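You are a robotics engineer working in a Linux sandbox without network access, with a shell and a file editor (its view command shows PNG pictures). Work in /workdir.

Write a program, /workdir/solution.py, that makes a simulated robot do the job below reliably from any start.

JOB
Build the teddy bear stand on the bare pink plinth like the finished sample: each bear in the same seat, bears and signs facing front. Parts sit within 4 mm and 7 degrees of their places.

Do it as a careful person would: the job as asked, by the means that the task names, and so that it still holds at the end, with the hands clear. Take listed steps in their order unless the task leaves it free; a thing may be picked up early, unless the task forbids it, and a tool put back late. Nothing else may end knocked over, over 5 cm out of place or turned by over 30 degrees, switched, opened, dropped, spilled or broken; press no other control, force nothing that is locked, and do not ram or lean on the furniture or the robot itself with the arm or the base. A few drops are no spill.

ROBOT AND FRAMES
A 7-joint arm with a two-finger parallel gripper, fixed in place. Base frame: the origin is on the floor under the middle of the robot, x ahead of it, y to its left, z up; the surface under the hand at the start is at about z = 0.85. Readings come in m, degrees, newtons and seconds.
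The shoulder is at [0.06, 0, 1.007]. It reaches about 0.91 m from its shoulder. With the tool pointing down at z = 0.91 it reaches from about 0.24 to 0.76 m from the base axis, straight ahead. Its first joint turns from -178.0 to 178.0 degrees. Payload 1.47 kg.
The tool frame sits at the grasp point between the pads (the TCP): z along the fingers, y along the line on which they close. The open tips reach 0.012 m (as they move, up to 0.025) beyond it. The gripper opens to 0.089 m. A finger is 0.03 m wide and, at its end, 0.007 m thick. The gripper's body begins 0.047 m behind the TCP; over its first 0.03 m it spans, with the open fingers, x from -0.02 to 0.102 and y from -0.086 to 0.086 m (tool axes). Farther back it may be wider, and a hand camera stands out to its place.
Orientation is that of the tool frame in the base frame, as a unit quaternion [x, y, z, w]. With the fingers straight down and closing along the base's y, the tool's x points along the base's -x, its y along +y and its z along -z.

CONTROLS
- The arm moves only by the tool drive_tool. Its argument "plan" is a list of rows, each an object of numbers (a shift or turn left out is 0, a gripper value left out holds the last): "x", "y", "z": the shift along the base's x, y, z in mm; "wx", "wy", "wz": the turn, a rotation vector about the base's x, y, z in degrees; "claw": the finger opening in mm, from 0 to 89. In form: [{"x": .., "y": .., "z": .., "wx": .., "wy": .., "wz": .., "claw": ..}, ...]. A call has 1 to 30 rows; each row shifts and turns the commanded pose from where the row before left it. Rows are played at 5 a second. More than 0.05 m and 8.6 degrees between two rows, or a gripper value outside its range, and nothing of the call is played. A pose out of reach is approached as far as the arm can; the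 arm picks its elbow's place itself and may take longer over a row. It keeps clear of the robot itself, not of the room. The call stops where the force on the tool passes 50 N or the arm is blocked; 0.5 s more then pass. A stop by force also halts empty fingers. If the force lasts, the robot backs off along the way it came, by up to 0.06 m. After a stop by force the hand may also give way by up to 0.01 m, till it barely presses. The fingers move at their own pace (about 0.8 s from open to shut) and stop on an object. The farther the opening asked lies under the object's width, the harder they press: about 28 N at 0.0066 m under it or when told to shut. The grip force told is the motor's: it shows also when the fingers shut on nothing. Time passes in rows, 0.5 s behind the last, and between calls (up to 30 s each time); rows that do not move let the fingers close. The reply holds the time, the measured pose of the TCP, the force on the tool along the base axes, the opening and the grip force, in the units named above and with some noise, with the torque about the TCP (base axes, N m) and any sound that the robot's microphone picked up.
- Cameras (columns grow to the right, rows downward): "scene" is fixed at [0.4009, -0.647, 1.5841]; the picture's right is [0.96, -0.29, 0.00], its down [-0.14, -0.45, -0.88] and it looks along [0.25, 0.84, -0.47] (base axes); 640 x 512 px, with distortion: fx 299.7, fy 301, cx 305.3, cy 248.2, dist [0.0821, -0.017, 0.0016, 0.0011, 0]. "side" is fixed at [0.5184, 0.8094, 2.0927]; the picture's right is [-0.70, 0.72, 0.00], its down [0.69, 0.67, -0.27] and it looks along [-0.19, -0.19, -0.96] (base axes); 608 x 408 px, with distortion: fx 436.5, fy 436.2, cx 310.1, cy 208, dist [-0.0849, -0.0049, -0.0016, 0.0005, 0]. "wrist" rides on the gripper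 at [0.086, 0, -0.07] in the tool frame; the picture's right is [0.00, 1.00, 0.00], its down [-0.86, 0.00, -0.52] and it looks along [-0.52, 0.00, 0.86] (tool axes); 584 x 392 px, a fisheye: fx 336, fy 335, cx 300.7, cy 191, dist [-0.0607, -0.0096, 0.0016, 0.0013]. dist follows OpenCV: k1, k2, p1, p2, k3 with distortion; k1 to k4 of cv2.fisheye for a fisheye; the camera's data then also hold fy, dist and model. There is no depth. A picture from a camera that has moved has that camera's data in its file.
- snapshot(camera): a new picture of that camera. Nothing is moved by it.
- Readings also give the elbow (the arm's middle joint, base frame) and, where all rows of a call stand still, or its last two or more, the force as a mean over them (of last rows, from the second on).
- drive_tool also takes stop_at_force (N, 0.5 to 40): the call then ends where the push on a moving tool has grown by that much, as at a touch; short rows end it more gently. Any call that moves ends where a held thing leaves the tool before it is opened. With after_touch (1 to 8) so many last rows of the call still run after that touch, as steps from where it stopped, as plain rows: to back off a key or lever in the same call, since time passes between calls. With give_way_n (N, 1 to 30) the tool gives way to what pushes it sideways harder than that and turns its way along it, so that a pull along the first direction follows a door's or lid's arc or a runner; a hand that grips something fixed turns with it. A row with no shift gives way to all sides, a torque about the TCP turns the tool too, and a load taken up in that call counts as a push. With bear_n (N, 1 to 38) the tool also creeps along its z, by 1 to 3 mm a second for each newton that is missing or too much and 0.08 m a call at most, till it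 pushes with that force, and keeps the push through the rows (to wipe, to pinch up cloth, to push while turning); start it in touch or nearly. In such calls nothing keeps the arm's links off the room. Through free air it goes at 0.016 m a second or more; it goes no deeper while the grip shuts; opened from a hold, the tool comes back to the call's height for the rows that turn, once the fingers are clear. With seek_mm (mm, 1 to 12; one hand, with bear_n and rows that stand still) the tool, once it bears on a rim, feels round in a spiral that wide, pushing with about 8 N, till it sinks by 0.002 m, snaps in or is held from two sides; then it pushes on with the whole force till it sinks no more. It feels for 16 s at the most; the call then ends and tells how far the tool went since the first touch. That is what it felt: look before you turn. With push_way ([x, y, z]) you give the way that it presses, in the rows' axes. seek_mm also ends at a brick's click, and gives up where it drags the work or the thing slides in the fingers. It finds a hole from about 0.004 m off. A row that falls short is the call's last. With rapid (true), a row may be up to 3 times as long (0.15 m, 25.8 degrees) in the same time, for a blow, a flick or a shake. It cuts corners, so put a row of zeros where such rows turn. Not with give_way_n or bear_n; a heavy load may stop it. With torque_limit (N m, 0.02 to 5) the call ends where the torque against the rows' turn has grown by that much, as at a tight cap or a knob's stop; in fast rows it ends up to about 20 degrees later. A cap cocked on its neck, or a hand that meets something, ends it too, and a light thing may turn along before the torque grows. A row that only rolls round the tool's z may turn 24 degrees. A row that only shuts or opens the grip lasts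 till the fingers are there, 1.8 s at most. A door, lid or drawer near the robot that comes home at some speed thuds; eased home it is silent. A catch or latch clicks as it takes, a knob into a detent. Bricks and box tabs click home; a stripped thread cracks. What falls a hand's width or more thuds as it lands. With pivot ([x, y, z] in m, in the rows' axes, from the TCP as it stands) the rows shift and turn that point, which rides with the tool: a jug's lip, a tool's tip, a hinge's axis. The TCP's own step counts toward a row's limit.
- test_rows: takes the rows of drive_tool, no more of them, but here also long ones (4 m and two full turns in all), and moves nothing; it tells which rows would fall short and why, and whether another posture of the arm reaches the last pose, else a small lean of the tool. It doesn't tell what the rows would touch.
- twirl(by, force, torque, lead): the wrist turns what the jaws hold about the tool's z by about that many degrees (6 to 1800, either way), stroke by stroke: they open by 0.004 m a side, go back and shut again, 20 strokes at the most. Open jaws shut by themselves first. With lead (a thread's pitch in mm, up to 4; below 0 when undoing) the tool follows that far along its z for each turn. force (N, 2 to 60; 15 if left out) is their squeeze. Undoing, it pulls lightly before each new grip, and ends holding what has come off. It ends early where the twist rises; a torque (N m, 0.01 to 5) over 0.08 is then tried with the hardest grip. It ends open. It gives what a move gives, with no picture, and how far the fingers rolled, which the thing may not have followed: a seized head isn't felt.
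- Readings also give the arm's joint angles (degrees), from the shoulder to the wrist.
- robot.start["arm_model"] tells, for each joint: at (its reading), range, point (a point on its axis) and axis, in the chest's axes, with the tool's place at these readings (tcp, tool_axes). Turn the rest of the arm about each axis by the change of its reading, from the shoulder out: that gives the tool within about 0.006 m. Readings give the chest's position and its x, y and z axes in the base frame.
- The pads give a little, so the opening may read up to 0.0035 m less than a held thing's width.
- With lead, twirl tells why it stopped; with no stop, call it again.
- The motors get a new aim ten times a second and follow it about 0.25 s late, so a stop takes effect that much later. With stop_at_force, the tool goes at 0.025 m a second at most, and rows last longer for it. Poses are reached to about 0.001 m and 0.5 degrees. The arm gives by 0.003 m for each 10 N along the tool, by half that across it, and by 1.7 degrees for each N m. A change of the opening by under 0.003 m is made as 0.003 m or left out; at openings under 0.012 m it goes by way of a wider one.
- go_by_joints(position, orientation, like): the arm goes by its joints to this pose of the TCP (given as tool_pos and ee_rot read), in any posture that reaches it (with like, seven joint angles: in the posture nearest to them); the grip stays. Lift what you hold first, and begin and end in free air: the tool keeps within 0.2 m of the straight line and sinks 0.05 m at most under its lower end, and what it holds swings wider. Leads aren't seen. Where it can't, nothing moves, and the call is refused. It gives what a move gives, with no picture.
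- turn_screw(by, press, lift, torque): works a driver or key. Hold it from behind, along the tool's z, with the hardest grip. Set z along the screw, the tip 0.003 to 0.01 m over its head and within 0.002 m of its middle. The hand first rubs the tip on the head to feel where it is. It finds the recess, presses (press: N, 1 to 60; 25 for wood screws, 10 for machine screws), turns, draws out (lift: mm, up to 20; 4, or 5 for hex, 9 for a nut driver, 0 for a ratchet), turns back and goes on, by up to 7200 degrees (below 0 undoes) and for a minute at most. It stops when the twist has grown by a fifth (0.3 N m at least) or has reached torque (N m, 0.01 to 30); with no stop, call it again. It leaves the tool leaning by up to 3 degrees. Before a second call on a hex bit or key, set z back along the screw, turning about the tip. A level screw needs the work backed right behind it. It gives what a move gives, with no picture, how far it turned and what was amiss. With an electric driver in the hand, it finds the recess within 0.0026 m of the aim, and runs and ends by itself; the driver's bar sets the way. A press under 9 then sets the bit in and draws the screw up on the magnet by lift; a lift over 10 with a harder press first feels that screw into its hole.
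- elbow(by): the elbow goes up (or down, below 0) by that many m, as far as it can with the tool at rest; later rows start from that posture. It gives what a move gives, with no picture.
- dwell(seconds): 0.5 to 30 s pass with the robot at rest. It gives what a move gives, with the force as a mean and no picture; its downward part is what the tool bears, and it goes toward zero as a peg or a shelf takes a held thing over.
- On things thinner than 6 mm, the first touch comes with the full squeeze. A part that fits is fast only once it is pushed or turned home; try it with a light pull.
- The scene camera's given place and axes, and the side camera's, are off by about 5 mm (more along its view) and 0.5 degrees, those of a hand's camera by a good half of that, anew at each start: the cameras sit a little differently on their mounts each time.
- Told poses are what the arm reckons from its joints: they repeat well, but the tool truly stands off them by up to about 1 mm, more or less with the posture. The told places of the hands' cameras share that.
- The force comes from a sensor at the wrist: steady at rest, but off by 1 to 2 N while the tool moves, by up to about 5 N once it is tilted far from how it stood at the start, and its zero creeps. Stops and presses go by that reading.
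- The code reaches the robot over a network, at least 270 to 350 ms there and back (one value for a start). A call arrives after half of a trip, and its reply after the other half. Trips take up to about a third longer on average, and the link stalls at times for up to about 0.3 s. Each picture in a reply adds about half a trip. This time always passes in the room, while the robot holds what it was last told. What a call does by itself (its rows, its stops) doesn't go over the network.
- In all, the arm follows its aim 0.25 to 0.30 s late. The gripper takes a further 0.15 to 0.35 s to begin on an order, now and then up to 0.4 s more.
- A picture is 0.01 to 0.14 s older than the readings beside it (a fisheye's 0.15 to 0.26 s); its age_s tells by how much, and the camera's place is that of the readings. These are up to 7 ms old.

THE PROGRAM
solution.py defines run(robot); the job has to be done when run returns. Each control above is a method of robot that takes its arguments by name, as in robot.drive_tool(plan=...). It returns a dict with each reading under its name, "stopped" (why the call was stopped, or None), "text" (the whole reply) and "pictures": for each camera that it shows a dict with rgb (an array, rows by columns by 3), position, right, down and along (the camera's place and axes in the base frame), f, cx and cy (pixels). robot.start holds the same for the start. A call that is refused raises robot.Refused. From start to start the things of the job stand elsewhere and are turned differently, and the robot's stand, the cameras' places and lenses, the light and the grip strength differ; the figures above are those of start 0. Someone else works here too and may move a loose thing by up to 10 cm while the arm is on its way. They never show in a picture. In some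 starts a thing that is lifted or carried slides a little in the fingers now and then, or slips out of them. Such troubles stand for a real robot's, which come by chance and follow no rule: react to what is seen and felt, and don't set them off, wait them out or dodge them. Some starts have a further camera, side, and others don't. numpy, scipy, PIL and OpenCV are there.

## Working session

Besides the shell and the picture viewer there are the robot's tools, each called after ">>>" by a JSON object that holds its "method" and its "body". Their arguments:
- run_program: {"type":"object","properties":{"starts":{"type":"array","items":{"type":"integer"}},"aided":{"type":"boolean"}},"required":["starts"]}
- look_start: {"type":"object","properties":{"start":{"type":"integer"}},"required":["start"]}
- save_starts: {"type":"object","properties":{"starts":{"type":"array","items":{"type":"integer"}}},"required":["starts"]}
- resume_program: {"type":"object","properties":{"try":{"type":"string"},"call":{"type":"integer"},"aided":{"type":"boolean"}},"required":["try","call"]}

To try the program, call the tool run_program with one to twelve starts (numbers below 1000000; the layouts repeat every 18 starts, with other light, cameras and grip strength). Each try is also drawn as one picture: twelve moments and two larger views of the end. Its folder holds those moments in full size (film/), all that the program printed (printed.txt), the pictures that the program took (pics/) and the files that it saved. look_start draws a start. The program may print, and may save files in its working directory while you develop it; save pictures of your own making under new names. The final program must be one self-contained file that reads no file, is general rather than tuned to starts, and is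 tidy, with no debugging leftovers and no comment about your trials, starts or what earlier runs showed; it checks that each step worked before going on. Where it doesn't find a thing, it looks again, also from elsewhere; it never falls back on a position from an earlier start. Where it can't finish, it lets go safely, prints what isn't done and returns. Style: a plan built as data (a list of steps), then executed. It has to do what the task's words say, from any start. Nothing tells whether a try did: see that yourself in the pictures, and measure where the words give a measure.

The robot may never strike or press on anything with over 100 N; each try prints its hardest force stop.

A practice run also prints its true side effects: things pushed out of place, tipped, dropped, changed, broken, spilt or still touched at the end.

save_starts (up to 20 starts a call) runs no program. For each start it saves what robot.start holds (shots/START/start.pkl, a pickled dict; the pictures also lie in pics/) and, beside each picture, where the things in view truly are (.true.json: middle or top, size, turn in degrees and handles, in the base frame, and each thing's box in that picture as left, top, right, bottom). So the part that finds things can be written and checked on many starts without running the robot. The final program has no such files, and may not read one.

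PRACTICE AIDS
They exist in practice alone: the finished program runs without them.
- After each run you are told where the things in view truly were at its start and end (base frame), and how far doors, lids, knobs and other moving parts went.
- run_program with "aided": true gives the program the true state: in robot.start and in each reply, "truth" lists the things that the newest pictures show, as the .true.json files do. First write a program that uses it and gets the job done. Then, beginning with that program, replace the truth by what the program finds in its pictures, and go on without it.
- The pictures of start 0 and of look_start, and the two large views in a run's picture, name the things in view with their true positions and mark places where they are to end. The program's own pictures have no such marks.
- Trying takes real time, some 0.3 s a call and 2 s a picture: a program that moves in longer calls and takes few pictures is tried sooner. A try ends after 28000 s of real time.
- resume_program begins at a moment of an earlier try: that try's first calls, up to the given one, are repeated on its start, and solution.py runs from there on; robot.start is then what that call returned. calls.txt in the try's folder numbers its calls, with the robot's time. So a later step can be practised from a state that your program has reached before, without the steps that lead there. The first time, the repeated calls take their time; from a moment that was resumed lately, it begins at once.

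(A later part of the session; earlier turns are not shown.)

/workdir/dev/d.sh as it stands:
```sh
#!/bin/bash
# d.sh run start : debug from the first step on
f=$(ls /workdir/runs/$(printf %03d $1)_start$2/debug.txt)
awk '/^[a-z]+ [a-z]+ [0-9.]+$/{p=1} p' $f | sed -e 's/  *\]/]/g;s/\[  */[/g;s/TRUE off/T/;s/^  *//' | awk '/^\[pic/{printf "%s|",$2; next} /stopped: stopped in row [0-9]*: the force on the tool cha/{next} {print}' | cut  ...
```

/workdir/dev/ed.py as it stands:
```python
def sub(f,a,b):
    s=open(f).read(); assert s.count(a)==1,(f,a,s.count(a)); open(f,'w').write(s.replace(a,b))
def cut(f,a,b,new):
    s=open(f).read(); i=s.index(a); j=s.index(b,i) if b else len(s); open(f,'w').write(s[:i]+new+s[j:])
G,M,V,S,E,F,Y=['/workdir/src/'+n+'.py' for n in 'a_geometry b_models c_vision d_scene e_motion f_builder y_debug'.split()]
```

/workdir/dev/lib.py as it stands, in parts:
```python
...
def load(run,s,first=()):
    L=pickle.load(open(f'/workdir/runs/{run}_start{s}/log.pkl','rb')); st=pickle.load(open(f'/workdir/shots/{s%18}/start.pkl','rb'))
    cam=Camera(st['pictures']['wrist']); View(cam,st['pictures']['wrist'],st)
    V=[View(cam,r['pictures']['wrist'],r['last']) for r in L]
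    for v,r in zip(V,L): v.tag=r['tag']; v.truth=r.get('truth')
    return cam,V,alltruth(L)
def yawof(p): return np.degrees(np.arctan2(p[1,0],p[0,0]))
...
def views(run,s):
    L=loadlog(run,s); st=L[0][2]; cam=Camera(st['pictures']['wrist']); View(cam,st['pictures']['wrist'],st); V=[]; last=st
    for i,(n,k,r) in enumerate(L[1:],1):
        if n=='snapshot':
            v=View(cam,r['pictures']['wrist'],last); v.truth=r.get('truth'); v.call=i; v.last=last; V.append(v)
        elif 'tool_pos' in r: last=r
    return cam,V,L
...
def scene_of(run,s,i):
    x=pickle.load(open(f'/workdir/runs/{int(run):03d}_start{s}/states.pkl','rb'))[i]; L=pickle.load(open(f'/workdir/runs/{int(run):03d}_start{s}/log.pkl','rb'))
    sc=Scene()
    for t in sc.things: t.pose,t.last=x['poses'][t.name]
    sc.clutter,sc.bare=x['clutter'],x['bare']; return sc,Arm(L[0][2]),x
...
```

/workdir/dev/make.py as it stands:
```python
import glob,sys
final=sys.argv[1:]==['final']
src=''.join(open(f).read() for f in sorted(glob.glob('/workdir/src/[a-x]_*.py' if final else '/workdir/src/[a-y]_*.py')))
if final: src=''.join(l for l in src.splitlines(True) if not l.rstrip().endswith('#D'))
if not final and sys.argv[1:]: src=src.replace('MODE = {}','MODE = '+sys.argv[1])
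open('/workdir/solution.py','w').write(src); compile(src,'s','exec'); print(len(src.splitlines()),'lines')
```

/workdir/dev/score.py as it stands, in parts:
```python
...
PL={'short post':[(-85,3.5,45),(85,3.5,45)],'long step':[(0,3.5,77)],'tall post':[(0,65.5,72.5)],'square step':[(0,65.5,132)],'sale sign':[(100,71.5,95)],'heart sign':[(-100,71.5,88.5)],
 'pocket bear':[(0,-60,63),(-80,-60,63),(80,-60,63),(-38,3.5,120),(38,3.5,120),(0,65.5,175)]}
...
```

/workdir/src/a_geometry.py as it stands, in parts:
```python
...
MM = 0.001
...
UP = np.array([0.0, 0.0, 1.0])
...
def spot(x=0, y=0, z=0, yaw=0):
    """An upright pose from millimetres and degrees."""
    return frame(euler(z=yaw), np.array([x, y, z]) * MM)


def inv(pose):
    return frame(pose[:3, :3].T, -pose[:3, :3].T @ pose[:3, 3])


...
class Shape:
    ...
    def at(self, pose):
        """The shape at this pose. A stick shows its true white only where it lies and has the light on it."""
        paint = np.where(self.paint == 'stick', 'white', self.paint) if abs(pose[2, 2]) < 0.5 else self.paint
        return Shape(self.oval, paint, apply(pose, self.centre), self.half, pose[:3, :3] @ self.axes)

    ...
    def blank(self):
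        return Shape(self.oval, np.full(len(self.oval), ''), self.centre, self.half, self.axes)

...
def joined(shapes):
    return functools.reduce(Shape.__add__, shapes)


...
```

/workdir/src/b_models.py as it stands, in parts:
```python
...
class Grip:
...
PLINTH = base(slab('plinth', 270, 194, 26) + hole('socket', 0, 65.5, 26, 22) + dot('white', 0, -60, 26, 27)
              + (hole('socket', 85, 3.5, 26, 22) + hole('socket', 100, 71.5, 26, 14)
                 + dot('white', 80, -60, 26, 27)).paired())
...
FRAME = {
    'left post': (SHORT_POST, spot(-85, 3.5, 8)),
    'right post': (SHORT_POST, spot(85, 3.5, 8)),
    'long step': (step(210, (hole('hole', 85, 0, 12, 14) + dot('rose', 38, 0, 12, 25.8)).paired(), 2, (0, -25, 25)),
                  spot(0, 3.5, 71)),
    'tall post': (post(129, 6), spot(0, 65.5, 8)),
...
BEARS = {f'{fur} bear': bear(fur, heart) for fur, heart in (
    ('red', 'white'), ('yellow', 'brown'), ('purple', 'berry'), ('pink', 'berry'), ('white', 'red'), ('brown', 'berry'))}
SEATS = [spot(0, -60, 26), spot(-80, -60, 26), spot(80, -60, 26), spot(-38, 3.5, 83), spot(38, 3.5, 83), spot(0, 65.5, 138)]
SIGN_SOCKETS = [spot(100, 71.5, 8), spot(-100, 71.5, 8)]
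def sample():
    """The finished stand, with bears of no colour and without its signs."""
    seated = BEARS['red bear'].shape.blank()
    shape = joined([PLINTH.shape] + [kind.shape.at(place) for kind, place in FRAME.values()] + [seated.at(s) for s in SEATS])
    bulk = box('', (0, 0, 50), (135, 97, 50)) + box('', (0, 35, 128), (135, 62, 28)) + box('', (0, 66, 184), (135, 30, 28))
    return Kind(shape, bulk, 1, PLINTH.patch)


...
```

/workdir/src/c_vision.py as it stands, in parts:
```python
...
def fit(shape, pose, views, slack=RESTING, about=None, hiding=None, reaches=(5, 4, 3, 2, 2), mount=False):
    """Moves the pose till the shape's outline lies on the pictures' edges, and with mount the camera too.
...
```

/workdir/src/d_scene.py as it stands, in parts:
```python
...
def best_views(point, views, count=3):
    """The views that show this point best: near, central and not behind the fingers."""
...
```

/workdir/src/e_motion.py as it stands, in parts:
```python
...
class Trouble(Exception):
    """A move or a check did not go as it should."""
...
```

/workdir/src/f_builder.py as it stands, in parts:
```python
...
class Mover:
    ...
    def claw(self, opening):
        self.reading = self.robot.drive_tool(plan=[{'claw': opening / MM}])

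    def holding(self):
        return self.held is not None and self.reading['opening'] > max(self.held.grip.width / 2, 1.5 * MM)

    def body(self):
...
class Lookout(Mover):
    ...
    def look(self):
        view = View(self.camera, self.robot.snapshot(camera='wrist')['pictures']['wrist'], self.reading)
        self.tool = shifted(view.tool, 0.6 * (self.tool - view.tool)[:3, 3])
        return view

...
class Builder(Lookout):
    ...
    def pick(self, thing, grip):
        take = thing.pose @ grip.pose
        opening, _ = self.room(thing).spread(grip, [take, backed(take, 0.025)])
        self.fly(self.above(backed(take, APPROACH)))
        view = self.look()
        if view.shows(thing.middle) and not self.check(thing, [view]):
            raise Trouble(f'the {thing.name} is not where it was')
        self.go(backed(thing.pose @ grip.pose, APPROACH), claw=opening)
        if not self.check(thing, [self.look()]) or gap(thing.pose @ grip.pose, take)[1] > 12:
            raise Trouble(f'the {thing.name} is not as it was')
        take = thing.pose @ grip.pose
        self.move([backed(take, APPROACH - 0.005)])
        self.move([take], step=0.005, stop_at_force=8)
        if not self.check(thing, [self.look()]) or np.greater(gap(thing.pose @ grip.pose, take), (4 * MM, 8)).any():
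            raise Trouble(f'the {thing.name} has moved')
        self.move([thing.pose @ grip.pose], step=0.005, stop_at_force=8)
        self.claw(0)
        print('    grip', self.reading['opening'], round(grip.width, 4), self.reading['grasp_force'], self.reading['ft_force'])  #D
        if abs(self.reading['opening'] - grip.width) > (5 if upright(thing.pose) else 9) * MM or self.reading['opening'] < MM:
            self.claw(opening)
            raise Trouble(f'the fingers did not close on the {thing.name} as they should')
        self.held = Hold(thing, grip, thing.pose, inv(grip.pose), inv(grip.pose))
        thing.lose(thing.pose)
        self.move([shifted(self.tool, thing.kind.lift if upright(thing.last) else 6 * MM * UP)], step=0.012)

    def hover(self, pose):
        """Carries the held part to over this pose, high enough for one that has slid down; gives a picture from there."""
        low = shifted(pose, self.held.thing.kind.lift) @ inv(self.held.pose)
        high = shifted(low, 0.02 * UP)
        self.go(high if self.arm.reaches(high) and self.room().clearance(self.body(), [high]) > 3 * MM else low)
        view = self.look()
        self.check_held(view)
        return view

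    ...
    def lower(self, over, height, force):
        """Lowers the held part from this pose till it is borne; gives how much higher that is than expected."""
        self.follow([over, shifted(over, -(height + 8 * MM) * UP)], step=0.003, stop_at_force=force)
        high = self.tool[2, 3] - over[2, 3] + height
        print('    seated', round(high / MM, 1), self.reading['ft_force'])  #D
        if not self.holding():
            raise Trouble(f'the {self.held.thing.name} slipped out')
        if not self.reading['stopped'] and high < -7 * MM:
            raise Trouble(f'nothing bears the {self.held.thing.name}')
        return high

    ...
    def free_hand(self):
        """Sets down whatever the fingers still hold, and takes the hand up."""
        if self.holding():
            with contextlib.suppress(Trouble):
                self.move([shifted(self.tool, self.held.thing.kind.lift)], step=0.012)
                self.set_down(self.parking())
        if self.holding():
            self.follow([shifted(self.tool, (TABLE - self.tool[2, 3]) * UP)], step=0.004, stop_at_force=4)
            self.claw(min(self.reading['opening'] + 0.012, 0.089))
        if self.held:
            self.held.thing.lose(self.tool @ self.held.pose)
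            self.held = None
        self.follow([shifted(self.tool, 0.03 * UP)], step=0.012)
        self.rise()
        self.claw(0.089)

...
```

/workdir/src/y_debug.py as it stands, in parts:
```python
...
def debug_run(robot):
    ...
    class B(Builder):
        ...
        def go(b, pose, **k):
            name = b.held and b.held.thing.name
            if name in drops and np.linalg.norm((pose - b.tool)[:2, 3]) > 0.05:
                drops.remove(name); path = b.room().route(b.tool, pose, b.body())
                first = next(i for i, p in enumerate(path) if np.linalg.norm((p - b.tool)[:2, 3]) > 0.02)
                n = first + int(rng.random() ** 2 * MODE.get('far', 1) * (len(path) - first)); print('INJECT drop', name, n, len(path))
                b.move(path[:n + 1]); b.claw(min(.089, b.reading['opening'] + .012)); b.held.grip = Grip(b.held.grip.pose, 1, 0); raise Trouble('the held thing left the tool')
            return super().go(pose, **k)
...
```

```bash
cd /workdir; for s in 12 33 7; do sh dev/d.sh 31 $s | grep -B3 -A4 SLID | cut -c1-140; echo; done | sed 's/  */ /g' | head -90; sh dev/d.sh 31 4 | grep -B12 -A8 "fell short" | cut -c1-140
```

```text
130|check brown bear 0.63 0.66 moved 0.4 mm 0.8 deg T [-0.7 -0.5 -0.8] yaw 0.1 tilt 0
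grip 0.0432 0.0423 27.6 [-0.3, 1.2, 3.0]
131|held1 0.57 0.59 | 0.58 0.75 [pic 132 call 422]
held2 0.46 0.59 | 0.45 0.71 SLID [-2.2 0. 2.] [0.5 0.7 -0.9] T [0.1 -0.9 -22.] yaw 0.2 tilt 0
133|held1 0.58 0.45 | 0.59 0.72 [pic 134 call 427]
held2 0.58 0.45 | 0.59 0.72 SLID [-3.1 0.1 0.9] [3.5 2.6 -3.2] T [-1.1 -0.7 -22.3] yaw -0.2 tilt 2
135|held1 0.58 0.73 | 0.57 0.72 [-3.1 0.2 0.9] [3.5 2.6 -3.2] T [-0.9 -1.4 -2.7] yaw -0.5 tilt 1
136|held1 0.58 0.74 | 0.57 0.73 [-3.1 0.2 0.8] [3.5 2.6 -3.2] T [-0.6 -0.6 -2.4] yaw -0.5 tilt 1
seated -2.3 [-0.2, 1.2, 1.3]
137|check brown bear 0.49 0.58 moved 0.6 mm 0.0 deg T [-0.6 -0.7 -0.6] yaw -0.7 tilt 0

77|check red bear 0.65 0.68 moved 0.6 mm 0.0 deg T [0.2 0.1 -0.3] yaw 0.7 tilt 0
grip 0.0432 0.0423 28.0 [0.4, 0.5, -0.5]
78|held1 0.61 0.56 | 0.65 0.73 [pic 79 call 248]
held2 0.61 0.56 | 0.60 0.73 SLID [0.3 -0.2 -1.4] [-1.1 0.9 2.9] T [-0.3 0.6 -20.5] yaw 1.8 tilt 1
80|held1 0.58 0.57 | 0.57 0.57 [0.3 -0.2 -1.5] [-1.1 1. 2.9] T [0.3 -0.5 0.3] yaw 2.1 tilt 0
81|held1 0.50 0.44 | 0.52 0.47 [0.3 -0.2 -1.6] [-1.2 1.1 3.] T [0.6 -0.2 0.6] yaw 2.0 tilt 0
seated -0.4 [0.4, 0.4, -0.1]
82|check red bear 0.7 0.73 moved 0.4 mm 1.4 deg T [0.8 0.2 0.4] yaw 0.5 tilt 0
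--
93|held1 0.49 0.66 | 0.51 0.84 [-0.4 -1. -0.] [0.4 -0. 0.1] T [-0.5 1. -1.] yaw -4.3 tilt 2
94|held1 0.41 0.63 | 0.43 0.83 [-0.4 -1. -0.2] [0.5 0. 0.] T [0.3 1.1 -0.8] yaw -4.3 tilt 2
95|held1 0.40 0.53 | 0.44 0.73 [pic 96 call 299]
held2 0.43 0.60 | 0.51 0.79 SLID [-0.2 0.3 -1.7] [2.4 0.8 -3.4] T [1.5 0.7 -18.9] yaw -0.6 tilt 2
97|held1 0.43 0.74 | 0.44 0.76 [-0.2 0.3 -1.7] [2.4 0.8 -3.4] T [0.8 0.2 0.7] yaw -0.9 tilt 1
seated 0.8 [0.6, 0.7, -0.1]
98|check pink bear 0.69 0.74 moved 0.5 mm 1.4 deg T [0.7 0. 0.3] yaw 0.4 tilt 0
grip white bear 0.57 [0.012 0.0107] lean [0, 0] w 0.0423 roll [25, -17] [0.305 0.39 0.934] True

108|check purple bear 0.55 0.77 moved 0.3 mm 0.2 deg T [-0.3 -0.2 -0.2] yaw -0.2 tilt 97
grip 0.0357 0.0372 27.8 [-0.2, 0.3, -0.4]
109|held1 0.47 0.57 | 0.48 0.78 [pic 110 call 360]
held2 0.47 0.61 | 0.49 0.79 SLID [0.2 0.6 -1.4] [-3.7 0.4 -2.1] T [0.9 0.1 -20.5] yaw 0.4 tilt 4
111|held1 0.48 0.78 | 0.49 0.79 [0.2 0.5 -1.4] [-3.7 0.4 -2.1] T [1.2 1. -0.2] yaw 0.9 tilt 1
seated 0.3 [-0.2, 0.1, -1.3]
112|check purple bear 0.6 0.78 moved 0.3 mm 1.9 deg T [1.3 1. -0.5] yaw 0.1 tilt 0
grip purple bear 1.02 [0.012 0.012] lean [8, 8] w 0.0423 roll [32, -102] [0.284 0.324 0.875] True

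grip 0.0431 0.0423 26.6 [-0.7, 1.0, 2.3]
79|held1 0.60 0.90 | 0.61 0.90 [0.3 -0.3  0.1] [0.1 -0.1 -0.] T [-0.   0.1 -0.3] yaw 0.1 tilt 0
80|held1 0.57 0.83 | 0.58 0.84 [0.3 -0.3  0.1] [0.1 -0.2 -0.] T [-0.2  0.4  0.] yaw 0.2 tilt 0
81|held1 0.61 0.72 | 0.60 0.75 [0.2 -0.3  0.1] [0.1 -0.1 -0.] T [0.1 -0.3 -0.2] yaw 0.2 tilt 0
seated 0.7 [-0.4, 0.9, 0.6]
82|check pink bear 0.71 0.81 moved 0.6 mm 0.1 deg T [0.4  0.1 -0.2] yaw -0.0 tilt 0
grip white bear 0.6 [0.012  0.0107] lean [0, 0] w 0.0423 roll [37, -3] [0.343 0.362 0.933] True
white bear 468.3
83|check white bear 0.43 0.55 moved 0.5 mm 1.0 deg T [-0.5  1.2 -0.4] yaw 0.7 tilt 0
84|check white bear 0.45 0.69 moved 1.0 mm 0.4 deg T [-0.8  0.3 -0.4] yaw 0.3 tilt 0
85|check white bear 0.23 0.78 moved 0.2 mm 0.1 deg T [-0.7  0.4 -0.2] yaw 0.2 tilt 0
grip 0.0431 0.0423 26.2 [-0.5, 0.6, 0.0]
white bear: the arm fell short
[call 273 ['heard: thud']]
86|87|88|check purple bear 0.55 0.56 moved 0.8 mm 0.3 deg T [-0.1  0.1 -0.4] yaw 0.4 tilt 0
white bear [0.408 0.165 0.882] 0 0 0
white bear [0.408 0.165 0.89] 0 0 0
white bear [0.446 0.094 0.89] 0.43 0.44 97
white bear [0.446 0.074 0.882] 0.44 0.43 97
white bear [0.378 0.306 0.965] 0.3 0.18 0
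white bear [0.374 0.306 0.973] 0.24 0.16 0
```

```bash
cd /workdir; cat > /tmp/a.py <<'E'
exec(open('/workdir/dev/lib.py').read())
L=pickle.load(open('/workdir/runs/031_start4/log.pkl','rb'))
for i in range(267,278):
    n,k,r=L[i]; print(i,n,len(k.get('plan',[])),np.sum([[p.get(a,0) for a in ('x','y','z','wx','wy','wz')] for p in k.get('plan',[{}])],0).round(0),r.get('tool_pos'),r.get('opening'),r.get('ft_force'),r.get('joint angles'),r.get('stopped'))
    if i in(272,273): print(r['text'][:600])
print(L[272][1])
E
python /tmp/a.py
```

```text
267 snapshot 0 [0 0 0 0 0 0] None None None None None
268 drive_tool 2 [ 0.  0.  0.  0. -0. -0.] [0.4076, 0.1697, 0.919] 0.0585 [-0.5, 0.5, -0.1] [25.5, -12.7, 0.6, 138.8, 0.0, 53.6, -37.4] None
269 drive_tool 1 [0 0 0 0 0 0] [0.4076, 0.1696, 0.9192] 0.0431 [-0.5, 0.6, 0.0] [25.5, -12.7, 0.5, 138.8, 0.0, 53.6, -37.4] None
270 drive_tool 3 [ 0.  0. 15.  0.  0.  0.] [0.4106, 0.17, 0.9403] 0.0092 [0.3, -1.4, 9.8] [25.4, -13.9, 0.5, 136.3, 0.0, 57.1, -37.5] None
271 drive_tool 4 [ 0.  0. 30.  0.  0.  0.] [0.4076, 0.1698, 0.9642] 0.0087 [-0.6, 0.5, -0.4] [25.4, -15.5, 0.6, 133.5, 0.2, 62.1, -37.5] None
272 drive_tool 8 [  0.   0. 166.   0.   0.   0.] [0.4079, 0.1702, 1.13] 0.0087 [-0.6, 0.4, -0.6] [24.9, -16.4, 0.9, 107.0, 0.3, 89.3, -37.5] None
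clock: 495.5
tool_pos: [0.4079, 0.1702, 1.13]
ee_rot: [0.851, 0.525, 0.001, 0.0]
ft_force: [-0.6, 0.4, -0.6]
torque: [-0.07, -0.1, -0.01]
opening: 0.0087
grasp_force: 26.8
joint angles: [24.9, -16.4, 0.9, 107.0, 0.3, 89.3, -37.5]
elbow: [0.0298, -0.0129, 1.3028]
joints allow a turn about the tool's z of: [220.0, -140.0]
chest position: [0.0, 0.0002, 1.007]
chest axes: [[1.0, 0.0, 0.0], [0.0, 1.0, 0.0], [0.0, 0.0, 1.0]]
273 drive_tool 1 [0 0 0 0 0 0] [0.4078, 0.1701, 1.1299] 0.0888 [-0.7, 0.5, -0.2] [25.0, -16.5, 0.9, 107.1, 0.3, 89.3, -37.5] None
clock: 497.8
tool_pos: [0.4078, 0.1701, 1.1299]
ee_rot: [0.851, 0.525, 0.001, 0.0]
ft_force: [-0.7, 0.5, -0.2]
mean force: [-0.68, 0.53, -0.25]
torque: [-0.08, -0.11, -0.02]
opening: 0.0888
grasp_force: 0.0
joint angles: [25.0, -16.5, 0.9, 107.1, 0.3, 89.3, -37.5]
elbow: [0.0298, -0.0129, 1.3028]
joints allow a turn about the tool's z of: [220.0, -140.0]
chest position: [0.0, 0.0002, 1.007]
chest axes: [[1.0, 0.0, 0.0], [0.0, 1.0, 0.0], [0.0, 0.0, 1.0]]
heard: thud
274 go_by_joints 0 [0 0 0 0 0 0] [0.4653, 0.1085, 1.1502] 0.0888 [-0.7, 0.7, -0.1] [9.7, -8.9, 4.1, 96.3, 1.7, 93.0, 58.7] None
275 drive_tool 1 [0 0 0 0 0 0] [0.4651, 0.1086, 1.1501] 0.0888 [-0.9, 0.7, -0.2] [9.7, -8.9, 4.1, 96.3, 1.7, 93.0, 58.6] None
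276 snapshot 0 [0 0 0 0 0 0] None None None None None
277 go_by_joints 0 [0 0 0 0 0 0] [0.2619, 0.0401, 1.1822] 0.0888 [-1.0, 0.6, -0.5] [-1.7, -50.7, -19.2, 129.5, -149.8, -70.4, 118.7] None
{'plan': [{'x': np.float64(0.0), 'y': np.float64(0.0), 'z': np.float64(23.686), 'wx': np.float64(0.0), 'wy': np.float64(0.0), 'wz': np.float64(0.0)}, {'x': np.float64(0.0), 'y': np.float64(0.0), 'z': np.float64(23.686), 'wx': np.float64(0.0), 'wy': np.float64(0.0), 'wz': np.float64(0.0)}, {'x': np.float64(0.0), 'y': np.float64(0.0), 'z': np.float64(23.686), 'wx': np.float64(0.0), 'wy': np.float64(0.0), 'wz': np.float64(0.0)}, {'x': np.float64(0.0), 'y': np.float64(0.0), 'z': np.float64(23.686), 'wx': np.float64(0.0), 'wy': np.float64(0.0), 'wz': np.float64(0.0)}, {'x': np.float64(0.0), 'y': np.float64(0.0), 'z': np.float64(23.686), 'wx': np.float64(0.0), 'wy': np.float64(0.0), 'wz': np.float64(0.0)}, {'x': np.float64(0.0), 'y': np.float64(0.0), 'z': np.float64(23.686), 'wx': np.float64(0.0), 'wy': np.float64(0.0), 'wz': np.float64(0.0)}, {'x': np.float64(0.0), 'y': np.float64(0.0), 'z': np.float64(23.686), 'wx': np.float64(0.0), 'wy': np.float64(0.0), 'wz': np.float64(0.0)}, {'x': 0}]}
```

```bash
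cd /workdir; cat > dev/bias.py <<'E'
import pickle,glob,sys,numpy as np,collections
exec(open('/workdir/dev/score.py').read().split('for d in')[0])
R_=collections.defaultdict(list)
for run in sys.argv[1:]:
  for d in glob.glob(f'/workdir/runs/{int(run):03d}_start*'):
    L=pickle.load(open(d+'/log.pkl','rb')); S=[r['truth'] for n,k,r in L if n=='snapshot' and r.get('truth')][-3:]
    T=[t for s in S[::-1] for t in s]; P=[t for t in T if 'plinth' in t['name']]
    if not P: continue
    P=P[0]; a=np.radians(P['yaw']); R=np.array([[np.cos(a),-np.sin(a),0],[np.sin(a),np.cos(a),0],[0,0,1]])
    for n,ps in PL.items():
        for p in ps:
            ts=[np.r_[R.T@(np.array(t['centre'])-np.r_[P['centre'][:2],.85])*1000-p,(t['yaw']-P['yaw']+45)%90-45] for t in T if t['name']==n]
            if ts and np.linalg.norm((e:=min(ts,key=lambda e:np.linalg.norm(e[:3])))[:3])<6: R_[n,p].append(e)
for k,v in R_.items(): print(k,len(v),np.mean(v,0).round(1),np.std(v,0).round(1),np.abs(v).max(0).round(1))
E
python dev/bias.py 26 27 31; ls start0/pics shots/0/pics; python - <<'E'
import json
d=json.load(open('/workdir/shots/0/pics/000_side.true.json')); print(d.keys()); print([t for t in d['things'] if 'sample' in t['name'] or 'plinth' in t['name']])
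E
```

```text
('short post', (-85, 3.5, 45)) 14 [-0.2  0.5  0.   0.1] [0.5 0.5 0.  0.3] [1.1 1.4 0.  1. ]
('short post', (85, 3.5, 45)) 14 [0.1 0.1 0.  0.1] [0.5 0.5 0.  0.3] [0.9 0.8 0.  1. ]
('long step', (0, 3.5, 77)) 14 [-0.1  0.3  0.   0. ] [0.3 0.5 0.  0. ] [0.6 0.7 0.  0. ]
('tall post', (0, 65.5, 72.5)) 13 [ 0.1  0.3 -0.5  0. ] [0.4 0.5 0.  0. ] [0.8 1.1 0.5 0. ]
('square step', (0, 65.5, 132)) 13 [-0.2  0.6  0.   0.1] [0.5 0.6 0.  0.3] [0.9 1.7 0.  1. ]
('sale sign', (100, 71.5, 95)) 14 [ 0.2  0.1 -0.   0.1] [0.4 0.6 0.  0.3] [1.  1.1 0.  1. ]
('heart sign', (-100, 71.5, 88.5)) 14 [-0.1  0.4 -0.5 -0.1] [0.6 0.4 0.  0.3] [1.  0.9 0.5 1. ]
('pocket bear', (0, -60, 63)) 14 [ 0.  -0.7  0.   0. ] [0.7 0.6 0.  0.7] [1.5 1.6 0.  2. ]
('pocket bear', (-80, -60, 63)) 14 [ 0.  -0.6  0.  -0.3] [0.5 0.6 0.  0.9] [1.4 1.8 0.  2. ]
('pocket bear', (80, -60, 63)) 14 [ 0.1 -1.1  0.   0. ] [0.6 1.  0.  0.8] [1.2 2.5 0.  2. ]
('pocket bear', (-38, 3.5, 120)) 14 [-0.2 -0.8  0.   0.1] [0.5 0.7 0.  0.5] [0.9 2.9 0.  1. ]
('pocket bear', (38, 3.5, 120)) 14 [ 0.  -0.6  0.   0.4] [0.6 0.3 0.  0.6] [1.6 1.  0.  2. ]
('pocket bear', (0, 65.5, 175)) 13 [-0.1 -0.7 -0.   0.2] [0.5 0.4 0.  0.6] [1.  1.7 0.  1. ]
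shots/0/pics:
000_scene.json
000_scene.png
000_scene.true.json
000_side.json
000_side.png
000_side.true.json
000_wrist.json
000_wrist.png
000_wrist.true.json

start0/pics:
000_scene.json
000_scene.png
000_side.json
000_side.png
000_wrist.json
000_wrist.png
dict_keys(['time_s', 'things'])
[{'name': 'bear stand plinth', 'centre': [0.286, 0.435, 0.863], 'size': [0.27, 0.194, 0.026], 'yaw': -49.0, 'tilt': 0, 'foot_top_z': [0.85, 0.876], 'box': [223, 148, 319, 216]}]
```

```bash
cd /workdir; export OMP_NUM_THREADS=1 OPENBLAS_NUM_THREADS=1; cat > /tmp/a.py <<'E'
exec(open('/workdir/dev/lib.py').read())
out=collections.defaultdict(list)
for s in (34,33,29,4,6,7,12,0):
    cam,V,L=views(31,s); sc,arm,x=scene_of(31,s,0); cam.mount=x['mount']; n0=sum(v.call<=x['call'] for v in V)
    plan={p[0]:p[1] for p in x['plan']}
    for tag,base,W in (('sample',sc.sample.pose,V[:n0]),('built',sc.plinth.pose,V[-3:])):
        W=best_views(base[:3,3]+.06*UP,W,4)
        sh=joined([PLINTH.shape]+[k.shape.at(p) for k,p in FRAME.values()]+[BEARS[n].shape.at(p).blank() for n,p in plan.items() if n in BEARS])
        base,o=fit(sh,base,W,reaches=(4,3,2,2,2))
        for n,p in plan.items():
            if n in BEARS:
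                hid=joined([sc.parts[m].kind.shape.at(base@q) for m,q in plan.items() if m!=n]).blank()
                q,o=fit(BEARS[n].shape,base@p,W,hiding=hid); e=inv(base@p)@q
                if o>.35: out[n,tag].append(np.r_[e[:3,3]*1000,yawof(e),o])
for k in sorted(out): print(k,len(out[k]),np.median(out[k],0).round(1),np.std(out[k],0).round(1))
E
python /tmp/a.py
```

```text
('brown bear', 'built') 8 [-0.4 -0.1 -0.   0.6  0.7] [0.4 0.6 0.2 0.6 0. ]
('brown bear', 'sample') 8 [ 0.6  0.5 -0.1 -0.2  0.6] [0.4 0.2 0.2 0.9 0.1]
('pink bear', 'built') 8 [-0.1 -0.3  0.  -0.4  0.5] [0.3 0.7 0.1 0.7 0. ]
('pink bear', 'sample') 8 [ 0.6  0.7  0.  -0.1  0.5] [0.3 0.2 0.1 0.6 0. ]
('purple bear', 'built') 8 [ 0.2 -0.4 -0.2 -0.2  0.6] [0.4 0.7 0.2 0.5 0. ]
('purple bear', 'sample') 8 [ 0.2  0.1 -0.2 -0.3  0.6] [0.1 0.2 0.1 0.4 0. ]
('red bear', 'built') 8 [-0.1 -0.1 -0.3  0.4  0.5] [0.1 0.3 0.1 1.1 0. ]
('red bear', 'sample') 8 [ 0.4  0.4 -0.1 -0.3  0.5] [0.4 0.3 0.1 0.5 0. ]
('white bear', 'built') 8 [ 0.2 -0.3  0.1  1.   0.5] [0.7 0.5 0.1 0.8 0. ]
('white bear', 'sample') 8 [ 0.1  0.5 -0.   0.5  0.5] [0.2 0.2 0.2 0.5 0. ]
('yellow bear', 'built') 8 [ 0.1  0.2 -0.3  0.3  0.5] [0.2 0.4 0.2 0.6 0. ]
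('yellow bear', 'sample') 8 [ 0.4  0.3 -0.1  0.1  0.4] [0.4 0.1 0.1 0.9 0. ]
```

```bash
cd /workdir && cat > /tmp/e.py <<'E'
exec(open('/workdir/dev/ed.py').read())
sub(M,"SEATS = [spot(0, -60, 26), spot(-80, -60, 26), spot(80, -60, 26), spot(-38, 3.5, 83), spot(38, 3.5, 83), spot(0, 65.5, 138)]",
"SEATS = [spot(0, -59.4, 26), spot(-80, -59.4, 26), spot(80, -59.4, 26),\n         spot(-38, 4.1, 83), spot(38, 4.1, 83), spot(0, 66.1, 138)]")
sub(F,'''        return self.held is not None and self.reading['opening'] > max(self.held.grip.width / 2, 1.5 * MM)
''','''        return self.held is not None and self.reading['opening'] > 1.5 * MM

    def check_grip(self):
        if not self.holding() or self.reading['opening'] < self.held.grip.width / 2:
            raise Trouble(f'the {self.held.thing.name} has slipped')
''')
sub(F,'''        if not self.holding():
            raise Trouble(f'the {self.held.thing.name} slipped out')
''','''        self.check_grip()
''')
sub(F,'''6 * MM * UP)], step=0.012)

''','''6 * MM * UP)], step=0.012)
        self.check_grip()

''')
sub(F,'''else low)
        view = self.look()
''','''else low)
        self.check_grip()
        view = self.look()
''')
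sub(F,'''        """Sets down whatever the fingers still hold, and takes the hand up."""
''','''        """Sets down whatever the fingers still hold, and takes the hand up."""
        if self.held:
            self.claw(0)
''')
sub(Y,"b.held.grip = Grip(b.held.grip.pose, 1, 0); raise","b.robot.dwell(seconds=1); raise")
E
python /tmp/e.py; grep -n "holding()" src/f_builder.py; python dev/make.py "{'drop':[['red bear','yellow bear','purple bear','pink bear','white bear','brown bear'],['left post','right post','long step','tall post','square step','sale sign','heart sign']],'far':0.9,'salt':3,'cap':2200}"
```

```text
85:        if not self.holding() or self.reading['opening'] < self.held.grip.width / 2:
529:        if self.holding():
533:        if self.holding():
1964 lines
```

>>> {"method": "run_program", "body": {"starts": [1,2,3,5,8,9,10,15], "aided": true}}

```text
start 1: the program ran to its end; ended at 821 s after 464 calls; force stops 0; side effects: none; picture: runs/032_start1/film.png
truly, at the start (base frame, m): bear stand plinth middle [0.303, 0.415, 0.863], turned -46.0 degrees; short post middle [0.343, 0.652, 0.887], turned -3.0 degrees; short post middle [0.37, 0.562, 0.887], turned -151.0 degrees; tall post middle [0.106, 0.654, 0.92], turned -45.0 degrees; long step middle [0.018, 0.593, 0.856], turned -26.0 degrees; square step middle [0.667, 0.256, 0.856], turned -6.0 degrees; heart sign middle [0.183, 0.662, 0.936], turned -45.0 degrees; sale sign middle [0.115, 0.73, 0.943], turned -45.0 degrees; pocket bear middle [0.62, 0.112, 0.887], turned -51.0 degrees; pocket bear middle [0.559, 0.366, 0.887], turned -136.0 degrees; pocket bear middle [0.425, 0.246, 0.887], turned 93.0 degrees; pocket bear middle [0.564, 0.201, 0.887], turned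 -117.0 degrees; pocket bear middle [0.495, 0.128, 0.887], turned -156.0 degrees; pocket bear middle [0.479, 0.315, 0.887], turned -49.0 degrees; little teddy bear middle [0.539, 0.495, 0.907]; post holder middle [0.126, 0.674, 0.862], turned -45.0 degrees
truly, at the end (base frame, m): bear stand plinth middle [0.303, 0.415, 0.863], turned -46.0 degrees; short post middle [0.365, 0.357, 0.895], turned -46.0 degrees; short post middle [0.246, 0.479, 0.895], turned -136.0 degrees; tall post middle [0.35, 0.461, 0.922], turned -46.0 degrees; long step middle [0.305, 0.418, 0.927], turned -46.0 degrees; square step middle [0.35, 0.461, 0.982], turned -46.0 degrees; heart sign middle [0.285, 0.537, 0.938], turned -46.0 degrees; sale sign middle [0.424, 0.393, 0.945], turned -46.0 degrees; pocket bear middle [0.349, 0.46, 1.025], turned -46.0 degrees; pocket bear middle [0.278, 0.445, 0.97], turned -46.0 degrees; pocket bear middle [0.331, 0.389, 0.97], turned -45.0 degrees; pocket bear middle [0.204, 0.431, 0.913], turned -47.0 degrees; pocket bear middle [0.26, 0.374, 0.913], turned -47.0 degrees; pocket bear middle [0.315, 0.317, 0.913], turned -46.0 degrees; post holder middle [0.126, 0.674, 0.862], turned -45.0 degrees; little teddy bear middle [0.539, 0.495, 0.907]
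The stand is built.
cpu 96 pics 143 None

start 2: the program ran to its end; ended at 1926 s after 999 calls; force stops 0; side effects: none; picture: runs/032_start2/film.png
truly, at the start (base frame, m): bear stand plinth middle [0.482, 0.166, 0.863], turned -92.0 degrees; short post middle [0.654, 0.171, 0.887], turned 0.0 degrees; short post middle [0.474, 0.559, 0.887], turned -108.0 degrees; tall post middle [0.475, 0.425, 0.92], turned -93.0 degrees; long step middle [0.398, 0.441, 0.856], turned -92.0 degrees; square step middle [0.428, -0.365, 0.856], turned -55.0 degrees; heart sign middle [0.532, 0.374, 0.936], turned -93.0 degrees; sale sign middle [0.537, 0.47, 0.943], turned -93.0 degrees; pocket bear middle [0.373, -0.271, 0.887], turned -85.0 degrees; pocket bear middle [0.566, -0.161, 0.887], turned -83.0 degrees; pocket bear middle [0.398, -0.028, 0.887], turned -63.0 degrees; pocket bear middle [0.527, -0.247, 0.887], turned -78.0 degrees; pocket bear middle [0.484, -0.15, 0.887], turned -88.0 degrees; pocket bear middle [0.552, -0.067, 0.887], turned 80.0 degrees; little teddy bear middle [0.681, 0.019, 0.907]
truly, at the end (base frame, m): bear stand plinth middle [0.482, 0.166, 0.863], turned -92.0 degrees; short post middle [0.489, 0.251, 0.895], turned -2.0 degrees; short post middle [0.484, 0.079, 0.895], turned -92.0 degrees; tall post middle [0.548, 0.165, 0.922], turned -92.0 degrees; long step middle [0.485, 0.099, 0.93], turned -92.0 degrees; square step middle [0.548, 0.165, 0.982], turned 89.0 degrees; heart sign middle [0.557, 0.265, 0.938], turned -92.0 degrees; sale sign middle [0.551, 0.065, 0.945], turned -92.0 degrees; pocket bear middle [0.547, 0.165, 1.025], turned -92.0 degrees; pocket bear middle [0.566, -0.161, 0.887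], turned -83.0 degrees; pocket bear middle [0.398, -0.028, 0.887], turned -63.0 degrees; pocket bear middle [0.425, 0.248, 0.913], turned -92.0 degrees; pocket bear middle [0.422, 0.168, 0.913], turned -92.0 degrees; pocket bear middle [0.42, 0.088, 0.913], turned -91.0 degrees; post holder middle [0.503, 0.424, 0.862], turned -93.0 degrees; little teddy bear middle [0.681, 0.019, 0.907]
Not in place: right post, long step, pink bear, white bear.
cpu 356 pics 322 None

start 3: the program ran to its end; ended at 1442 s after 651 calls; force stops 0; side effects: bs purple on the floor; picture: runs/032_start3/film.png
truly, at the start (base frame, m): bear stand plinth middle [0.385, 0.401, 0.863], turned -45.0 degrees; short post middle [0.343, 0.689, 0.887], turned 169.0 degrees; short post middle [0.098, 0.524, 0.887], turned -35.0 degrees; tall post middle [0.215, 0.608, 0.92], turned -52.0 degrees; long step middle [0.154, 0.55, 0.856], turned -44.0 degrees; square step middle [0.744, 0.013, 0.856], turned -134.0 degrees; heart sign middle [0.292, 0.607, 0.936], turned -52.0 degrees; sale sign middle [0.232, 0.682, 0.943], turned -52.0 degrees; pocket bear middle [0.633, 0.074, 0.887], turned -28.0 degrees; pocket bear middle [0.651, 0.216, 0.887], turned -41.0 degrees; pocket bear middle [0.488, 0.199, 0.887], turned -26.0 degrees; pocket bear middle [0.768, 0.14, 0.887], turned -80.0 degrees; pocket bear middle [0.554, 0.128, 0.887], turned -55.0 degrees; pocket bear middle [0.608, 0.321, 0.887], turned -42.0 degrees; little teddy bear middle [0.645, 0.46, 0.907]; post holder middle [0.237, 0.625, 0.862], turned -52.0 degrees
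truly, at the end (base frame, m): bear stand plinth middle [0.385, 0.401, 0.863], turned -45.0 degrees; short post middle [0.449, 0.344, 0.895], turned 45.0 degrees; short post middle [0.328, 0.464, 0.895], turned -45.0 degrees; tall post middle [0.432, 0.448, 0.922], turned -45.0 degrees; long step middle [0.388, 0.404, 0.927], turned -45.0 degrees; square step middle [0.432, 0.448, 0.982], turned -45.0 degrees; heart sign middle [0.366, 0.523, 0.938], turned -45.0 degrees; sale sign middle [0.507, 0.381, 0.945], turned -45.0 degrees; pocket bear middle [0.431, 0.448, 1.025], turned -44.0 degrees; pocket bear middle [0.36, 0.43, 0.97], turned -45.0 degrees; pocket bear middle [0.415, 0.377, 0.97], turned -44.0 degrees; pocket bear middle [0.287, 0.416, 0.913], turned -45.0 degrees; pocket bear middle [0.344, 0.359, 0.913], turned -45.0 degrees; pocket bear middle [0.303, 0.323, 0.028], turned 173.0 degrees; post holder middle [0.237, 0.625, 0.862], turned -52.0 degrees; little teddy bear middle [0.645, 0.46, 0.907]
Not in place: purple bear.
cpu 417 pics 206 None

start 5: the program ran to its end; ended at 1142 s after 622 calls; force stops 0; side effects: none; picture: runs/032_start5/film.png
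truly, at the start (base frame, m): bear stand plinth middle [0.277, 0.427, 0.863], turned -50.0 degrees; short post middle [0.031, 0.786, 0.887], turned 35.0 degrees; short post middle [0.287, 0.647, 0.887], turned -157.0 degrees; tall post middle [0.124, 0.653, 0.92], turned -45.0 degrees; long step middle [0.038, 0.599, 0.856], turned 146.0 degrees; square step middle [0.626, 0.025, 0.856], turned -108.0 degrees; heart sign middle [0.201, 0.661, 0.936], turned -45.0 degrees; sale sign middle [0.133, 0.729, 0.943], turned -45.0 degrees; pocket bear middle [0.535, 0.071, 0.887], turned -34.0 degrees; pocket bear middle [0.532, 0.256, 0.887], turned -47.0 degrees; pocket bear middle [0.398, 0.231, 0.887], turned -26.0 degrees; pocket bear middle [0.605, 0.206, 0.887], turned 142.0 degrees; pocket bear middle [0.454, 0.17, 0.887], turned -41.0 degrees; pocket bear middle [0.506, 0.357, 0.887], turned -65.0 degrees; little teddy bear middle [0.539, 0.495, 0.907]; little teddy bear middle [0.671, 0.378, 0.907]
truly, at the end (base frame, m): bear stand plinth middle [0.277, 0.427, 0.863], turned -50.0 degrees; short post middle [0.225, 0.495, 0.895], turned -50.0 degrees; short post middle [0.334, 0.364, 0.895], turned 130.0 degrees; tall post middle [0.328, 0.469, 0.922], turned -50.0 degrees; long step middle [0.28, 0.43, 0.927], turned 130.0 degrees; square step middle [0.328, 0.469, 0.982], turned -50.0 degrees; heart sign middle [0.269, 0.55, 0.938], turned -50.0 degrees; sale sign middle [0.396, 0.395, 0.945], turned -50.0 degrees; pocket bear middle [0.552, 0.606, 0.872], turned -116.0 degrees; pocket bear middle [0.255, 0.459, 0.97], turned -50.0 degrees; pocket bear middle [0.304, 0.4, 0.97], turned -51.0 degrees; pocket bear middle [0.18, 0.45, 0.913], turned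 -51.0 degrees; pocket bear middle [0.232, 0.389, 0.913], turned -49.0 degrees; pocket bear middle [0.282, 0.327, 0.913], turned -51.0 degrees; post holder middle [0.144, 0.673, 0.862], turned -45.0 degrees; little teddy bear middle [0.539, 0.495, 0.907]
Not in place: brown bear.
cpu 147 pics 195 None

start 8: the program ran to its end; ended at 1339 s after 666 calls; force stops 0; side effects: none; picture: runs/032_start8/film.png
truly, at the start (base frame, m): bear stand plinth middle [0.412, 0.345, 0.863], turned -43.0 degrees; short post middle [0.389, 0.579, 0.887], turned -50.0 degrees; short post middle [0.385, 0.64, 0.887], turned -112.0 degrees; tall post middle [0.229, 0.516, 0.92], turned -40.0 degrees; long step middle [0.151, 0.456, 0.856], turned -49.0 degrees; square step middle [0.762, -0.143, 0.856], turned 19.0 degrees; heart sign middle [0.304, 0.531, 0.936], turned -40.0 degrees; sale sign middle [0.231, 0.593, 0.943], turned -40.0 degrees; pocket bear middle [0.669, -0.037, 0.887], turned -10.0 degrees; pocket bear middle [0.663, 0.15, 0.887], turned -18.0 degrees; pocket bear middle [0.519, 0.147, 0.887], turned -25.0 degrees; pocket bear middle [0.786, 0.107, 0.887], turned -27.0 degrees; pocket bear middle [0.618, 0.047, 0.887], turned -78.0 degrees; pocket bear middle [0.602, 0.222, 0.887], turned -49.0 degrees
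truly, at the end (base frame, m): bear stand plinth middle [0.412, 0.345, 0.863], turned -43.0 degrees; short post middle [0.477, 0.29, 0.895], turned -133.0 degrees; short post middle [0.352, 0.406, 0.895], turned -133.0 degrees; tall post middle [0.457, 0.393, 0.922], turned -43.0 degrees; long step middle [0.415, 0.348, 0.927], turned -43.0 degrees; square step middle [0.457, 0.394, 0.982], turned 47.0 degrees; heart sign middle [0.388, 0.466, 0.938], turned -43.0 degrees; sale sign middle [0.534, 0.33, 0.945], turned -43.0 degrees; pocket bear middle [0.457, 0.393, 1.025], turned -43.0 degrees; pocket bear middle [0.386, 0.373, 0.97], turned -43.0 degrees; pocket bear middle [0.442, 0.322, 0.97], turned -43.0 degrees; pocket bear middle [0.312, 0.356, 0.913], turned -42.0 degrees; pocket bear middle [0.371, 0.301, 0.913], turned -44.0 degrees; pocket bear middle [0.428, 0.246, 0.913], turned -43.0 degrees; post holder middle [0.247, 0.537, 0.862], turned -40.0 degrees; little teddy bear middle [0.645, 0.389, 0.907]
The stand is built.
cpu 426 pics 211 None

start 9: the program ran to its end; ended at 893 s after 509 calls; force stops 0; side effects: none; picture: runs/032_start9/film.png
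truly, at the start (base frame, m): bear stand plinth middle [0.379, 0.33, 0.863], turned -45.0 degrees; short post middle [0.398, 0.632, 0.887], turned -163.0 degrees; short post middle [0.432, 0.475, 0.887], turned -49.0 degrees; tall post middle [0.213, 0.569, 0.92], turned -44.0 degrees; long step middle [0.149, 0.507, 0.856], turned -35.0 degrees; square step middle [0.741, -0.113, 0.856], turned -85.0 degrees; heart sign middle [0.289, 0.578, 0.936], turned -44.0 degrees; sale sign middle [0.221, 0.645, 0.943], turned -44.0 degrees; pocket bear middle [0.665, 0.009, 0.887], turned -35.0 degrees; pocket bear middle [0.664, 0.166, 0.887], turned -42.0 degrees; pocket bear middle [0.533, 0.145, 0.887], turned -44.0 degrees; pocket bear middle [0.717, 0.08, 0.887], turned -76.0 degrees; pocket bear middle [0.577, 0.053, 0.887], turned -51.0 degrees; pocket bear middle [0.627, 0.254, 0.887], turned 41.0 degrees; post holder middle [0.233, 0.589, 0.862], turned -44.0 degrees; little teddy bear middle [0.311, 0.72, 0.904]
truly, at the end (base frame, m): bear stand plinth middle [0.379, 0.33, 0.863], turned -45.0 degrees; short post middle [0.442, 0.273, 0.895], turned -135.0 degrees; short post middle [0.321, 0.393, 0.895], turned -45.0 degrees; tall post middle [0.426, 0.376, 0.922], turned -45.0 degrees; long step middle [0.382, 0.332, 0.927], turned -45.0 degrees; square step middle [0.426, 0.376, 0.982], turned -44.0 degrees; heart sign middle [0.359, 0.451, 0.938], turned -45.0 degrees; sale sign middle [0.501, 0.31, 0.945], turned -45.0 degrees; pocket bear middle [0.425, 0.376, 1.025], turned -44.0 degrees; pocket bear middle [0.355, 0.359, 0.97], turned -45.0 degrees; pocket bear middle [0.408, 0.305, 0.97], turned -45.0 degrees; pocket bear middle [0.28, 0.343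, 0.913], turned -45.0 degrees; pocket bear middle [0.336, 0.286, 0.913], turned -45.0 degrees; pocket bear middle [0.393, 0.23, 0.913], turned -44.0 degrees; post holder middle [0.233, 0.589, 0.862], turned -44.0 degrees; little teddy bear middle [0.645, 0.389, 0.907]
The stand is built.
cpu 110 pics 156 None

start 10: the program ran to its end; ended at 1305 s after 637 calls; force stops 0; side effects: none; picture: runs/032_start10/film.png
truly, at the start (base frame, m): bear stand plinth middle [0.295, 0.366, 0.863], turned -45.0 degrees; short post middle [0.091, 0.761, 0.887], turned -173.0 degrees; short post middle [0.32, 0.553, 0.887], turned -119.0 degrees; tall post middle [0.12, 0.581, 0.92], turned -64.0 degrees; long step middle [0.05, 0.495, 0.856], turned -44.0 degrees; square step middle [0.652, 0.03, 0.856], turned -155.0 degrees; heart sign middle [0.195, 0.564, 0.936], turned -64.0 degrees; sale sign middle [0.153, 0.65, 0.943], turned -64.0 degrees; pocket bear middle [0.541, 0.049, 0.887], turned -31.0 degrees; pocket bear middle [0.55, 0.184, 0.887], turned -14.0 degrees; pocket bear middle [0.385, 0.191, 0.887], turned -26.0 degrees; pocket bear middle [0.675, 0.137, 0.887], turned -39.0 degrees; pocket bear middle [0.474, 0.125, 0.887], turned -76.0 degrees; pocket bear middle [0.481, 0.281, 0.887], turned -70.0 degrees; post holder middle [0.145, 0.593, 0.862], turned -64.0 degrees
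truly, at the end (base frame, m): bear stand plinth middle [0.295, 0.366, 0.863], turned -45.0 degrees; short post middle [0.358, 0.309, 0.895], turned -135.0 degrees; short post middle [0.238, 0.43, 0.895], turned -135.0 degrees; tall post middle [0.342, 0.413, 0.922], turned -45.0 degrees; long step middle [0.05, 0.495, 0.856], turned -44.0 degrees; square step middle [0.341, 0.413, 0.982], turned -45.0 degrees; heart sign middle [0.275, 0.488, 0.938], turned -45.0 degrees; sale sign middle [0.417, 0.347, 0.945], turned -45.0 degrees; pocket bear middle [0.342, 0.413, 1.025], turned -45.0 degrees; pocket bear middle [0.55, 0.184, 0.887], turned -14.0 degrees; pocket bear middle [0.385, 0.191, 0.887], turned -26.0 degrees; pocket bear middle [0.196, 0.38, 0.913], turned -45.0 degrees; pocket bear middle [0.253, 0.324, 0.913], turned -45.0 degrees; pocket bear middle [0.309, 0.267, 0.913], turned -44.0 degrees; post holder middle [0.145, 0.593, 0.862], turned -64.0 degrees; little teddy bear middle [0.539, 0.424, 0.907]
Not in place: long step, pink bear, white bear.
cpu 392 pics 194 None

start 15: the program ran to its end; ended at 974 s after 537 calls; force stops 0; side effects: none; picture: runs/032_start15/film.png
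truly, at the start (base frame, m): bear stand plinth middle [0.278, 0.417, 0.863], turned -49.0 degrees; short post middle [0.095, 0.724, 0.887], turned -177.0 degrees; short post middle [-0.064, 0.537, 0.887], turned 151.0 degrees; tall post middle [0.066, 0.609, 0.92], turned -46.0 degrees; long step middle [0.013, 0.55, 0.856], turned -44.0 degrees; square step middle [0.709, -0.033, 0.856], turned -57.0 degrees; heart sign middle [0.142, 0.616, 0.936], turned -46.0 degrees; sale sign middle [0.076, 0.685, 0.943], turned -46.0 degrees; pocket bear middle [0.524, 0.025, 0.887], turned -27.0 degrees; pocket bear middle [0.533, 0.233, 0.887], turned -152.0 degrees; pocket bear middle [0.384, 0.22, 0.887], turned -31.0 degrees; pocket bear middle [0.579, 0.151, 0.887], turned 160.0 degrees; pocket bear middle [0.452, 0.16, 0.887], turned -80.0 degrees; pocket bear middle [0.482, 0.327, 0.887], turned -50.0 degrees; little teddy bear middle [0.635, 0.343, 0.907]; little teddy bear middle [0.503, 0.46, 0.907]
truly, at the end (base frame, m): bear stand plinth middle [0.278, 0.417, 0.863], turned -49.0 degrees; short post middle [0.336, 0.355, 0.895], turned 41.0 degrees; short post middle [0.225, 0.485, 0.895], turned 130.0 degrees; tall post middle [0.328, 0.46, 0.922], turned -49.0 degrees; long step middle [0.28, 0.42, 0.927], turned -49.0 degrees; square step middle [0.327, 0.46, 0.982], turned 41.0 degrees; heart sign middle [0.267, 0.54, 0.938], turned -49.0 degrees; sale sign middle [0.398, 0.389, 0.945], turned -49.0 degrees; pocket bear middle [0.327, 0.46, 1.025], turned -49.0 degrees; pocket bear middle [0.256, 0.448, 0.97], turned -49.0 degrees; pocket bear middle [0.305, 0.39, 0.97], turned -49.0 degrees; pocket bear middle [0.18, 0.439, 0.913], turned -49.0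 degrees; pocket bear middle [0.232, 0.378, 0.913], turned -51.0 degrees; pocket bear middle [0.284, 0.317, 0.913], turned -49.0 degrees; post holder middle [0.086, 0.628, 0.862], turned -46.0 degrees; little teddy bear middle [0.503, 0.46, 0.907]
The stand is built.
cpu 126 pics 165 None
```

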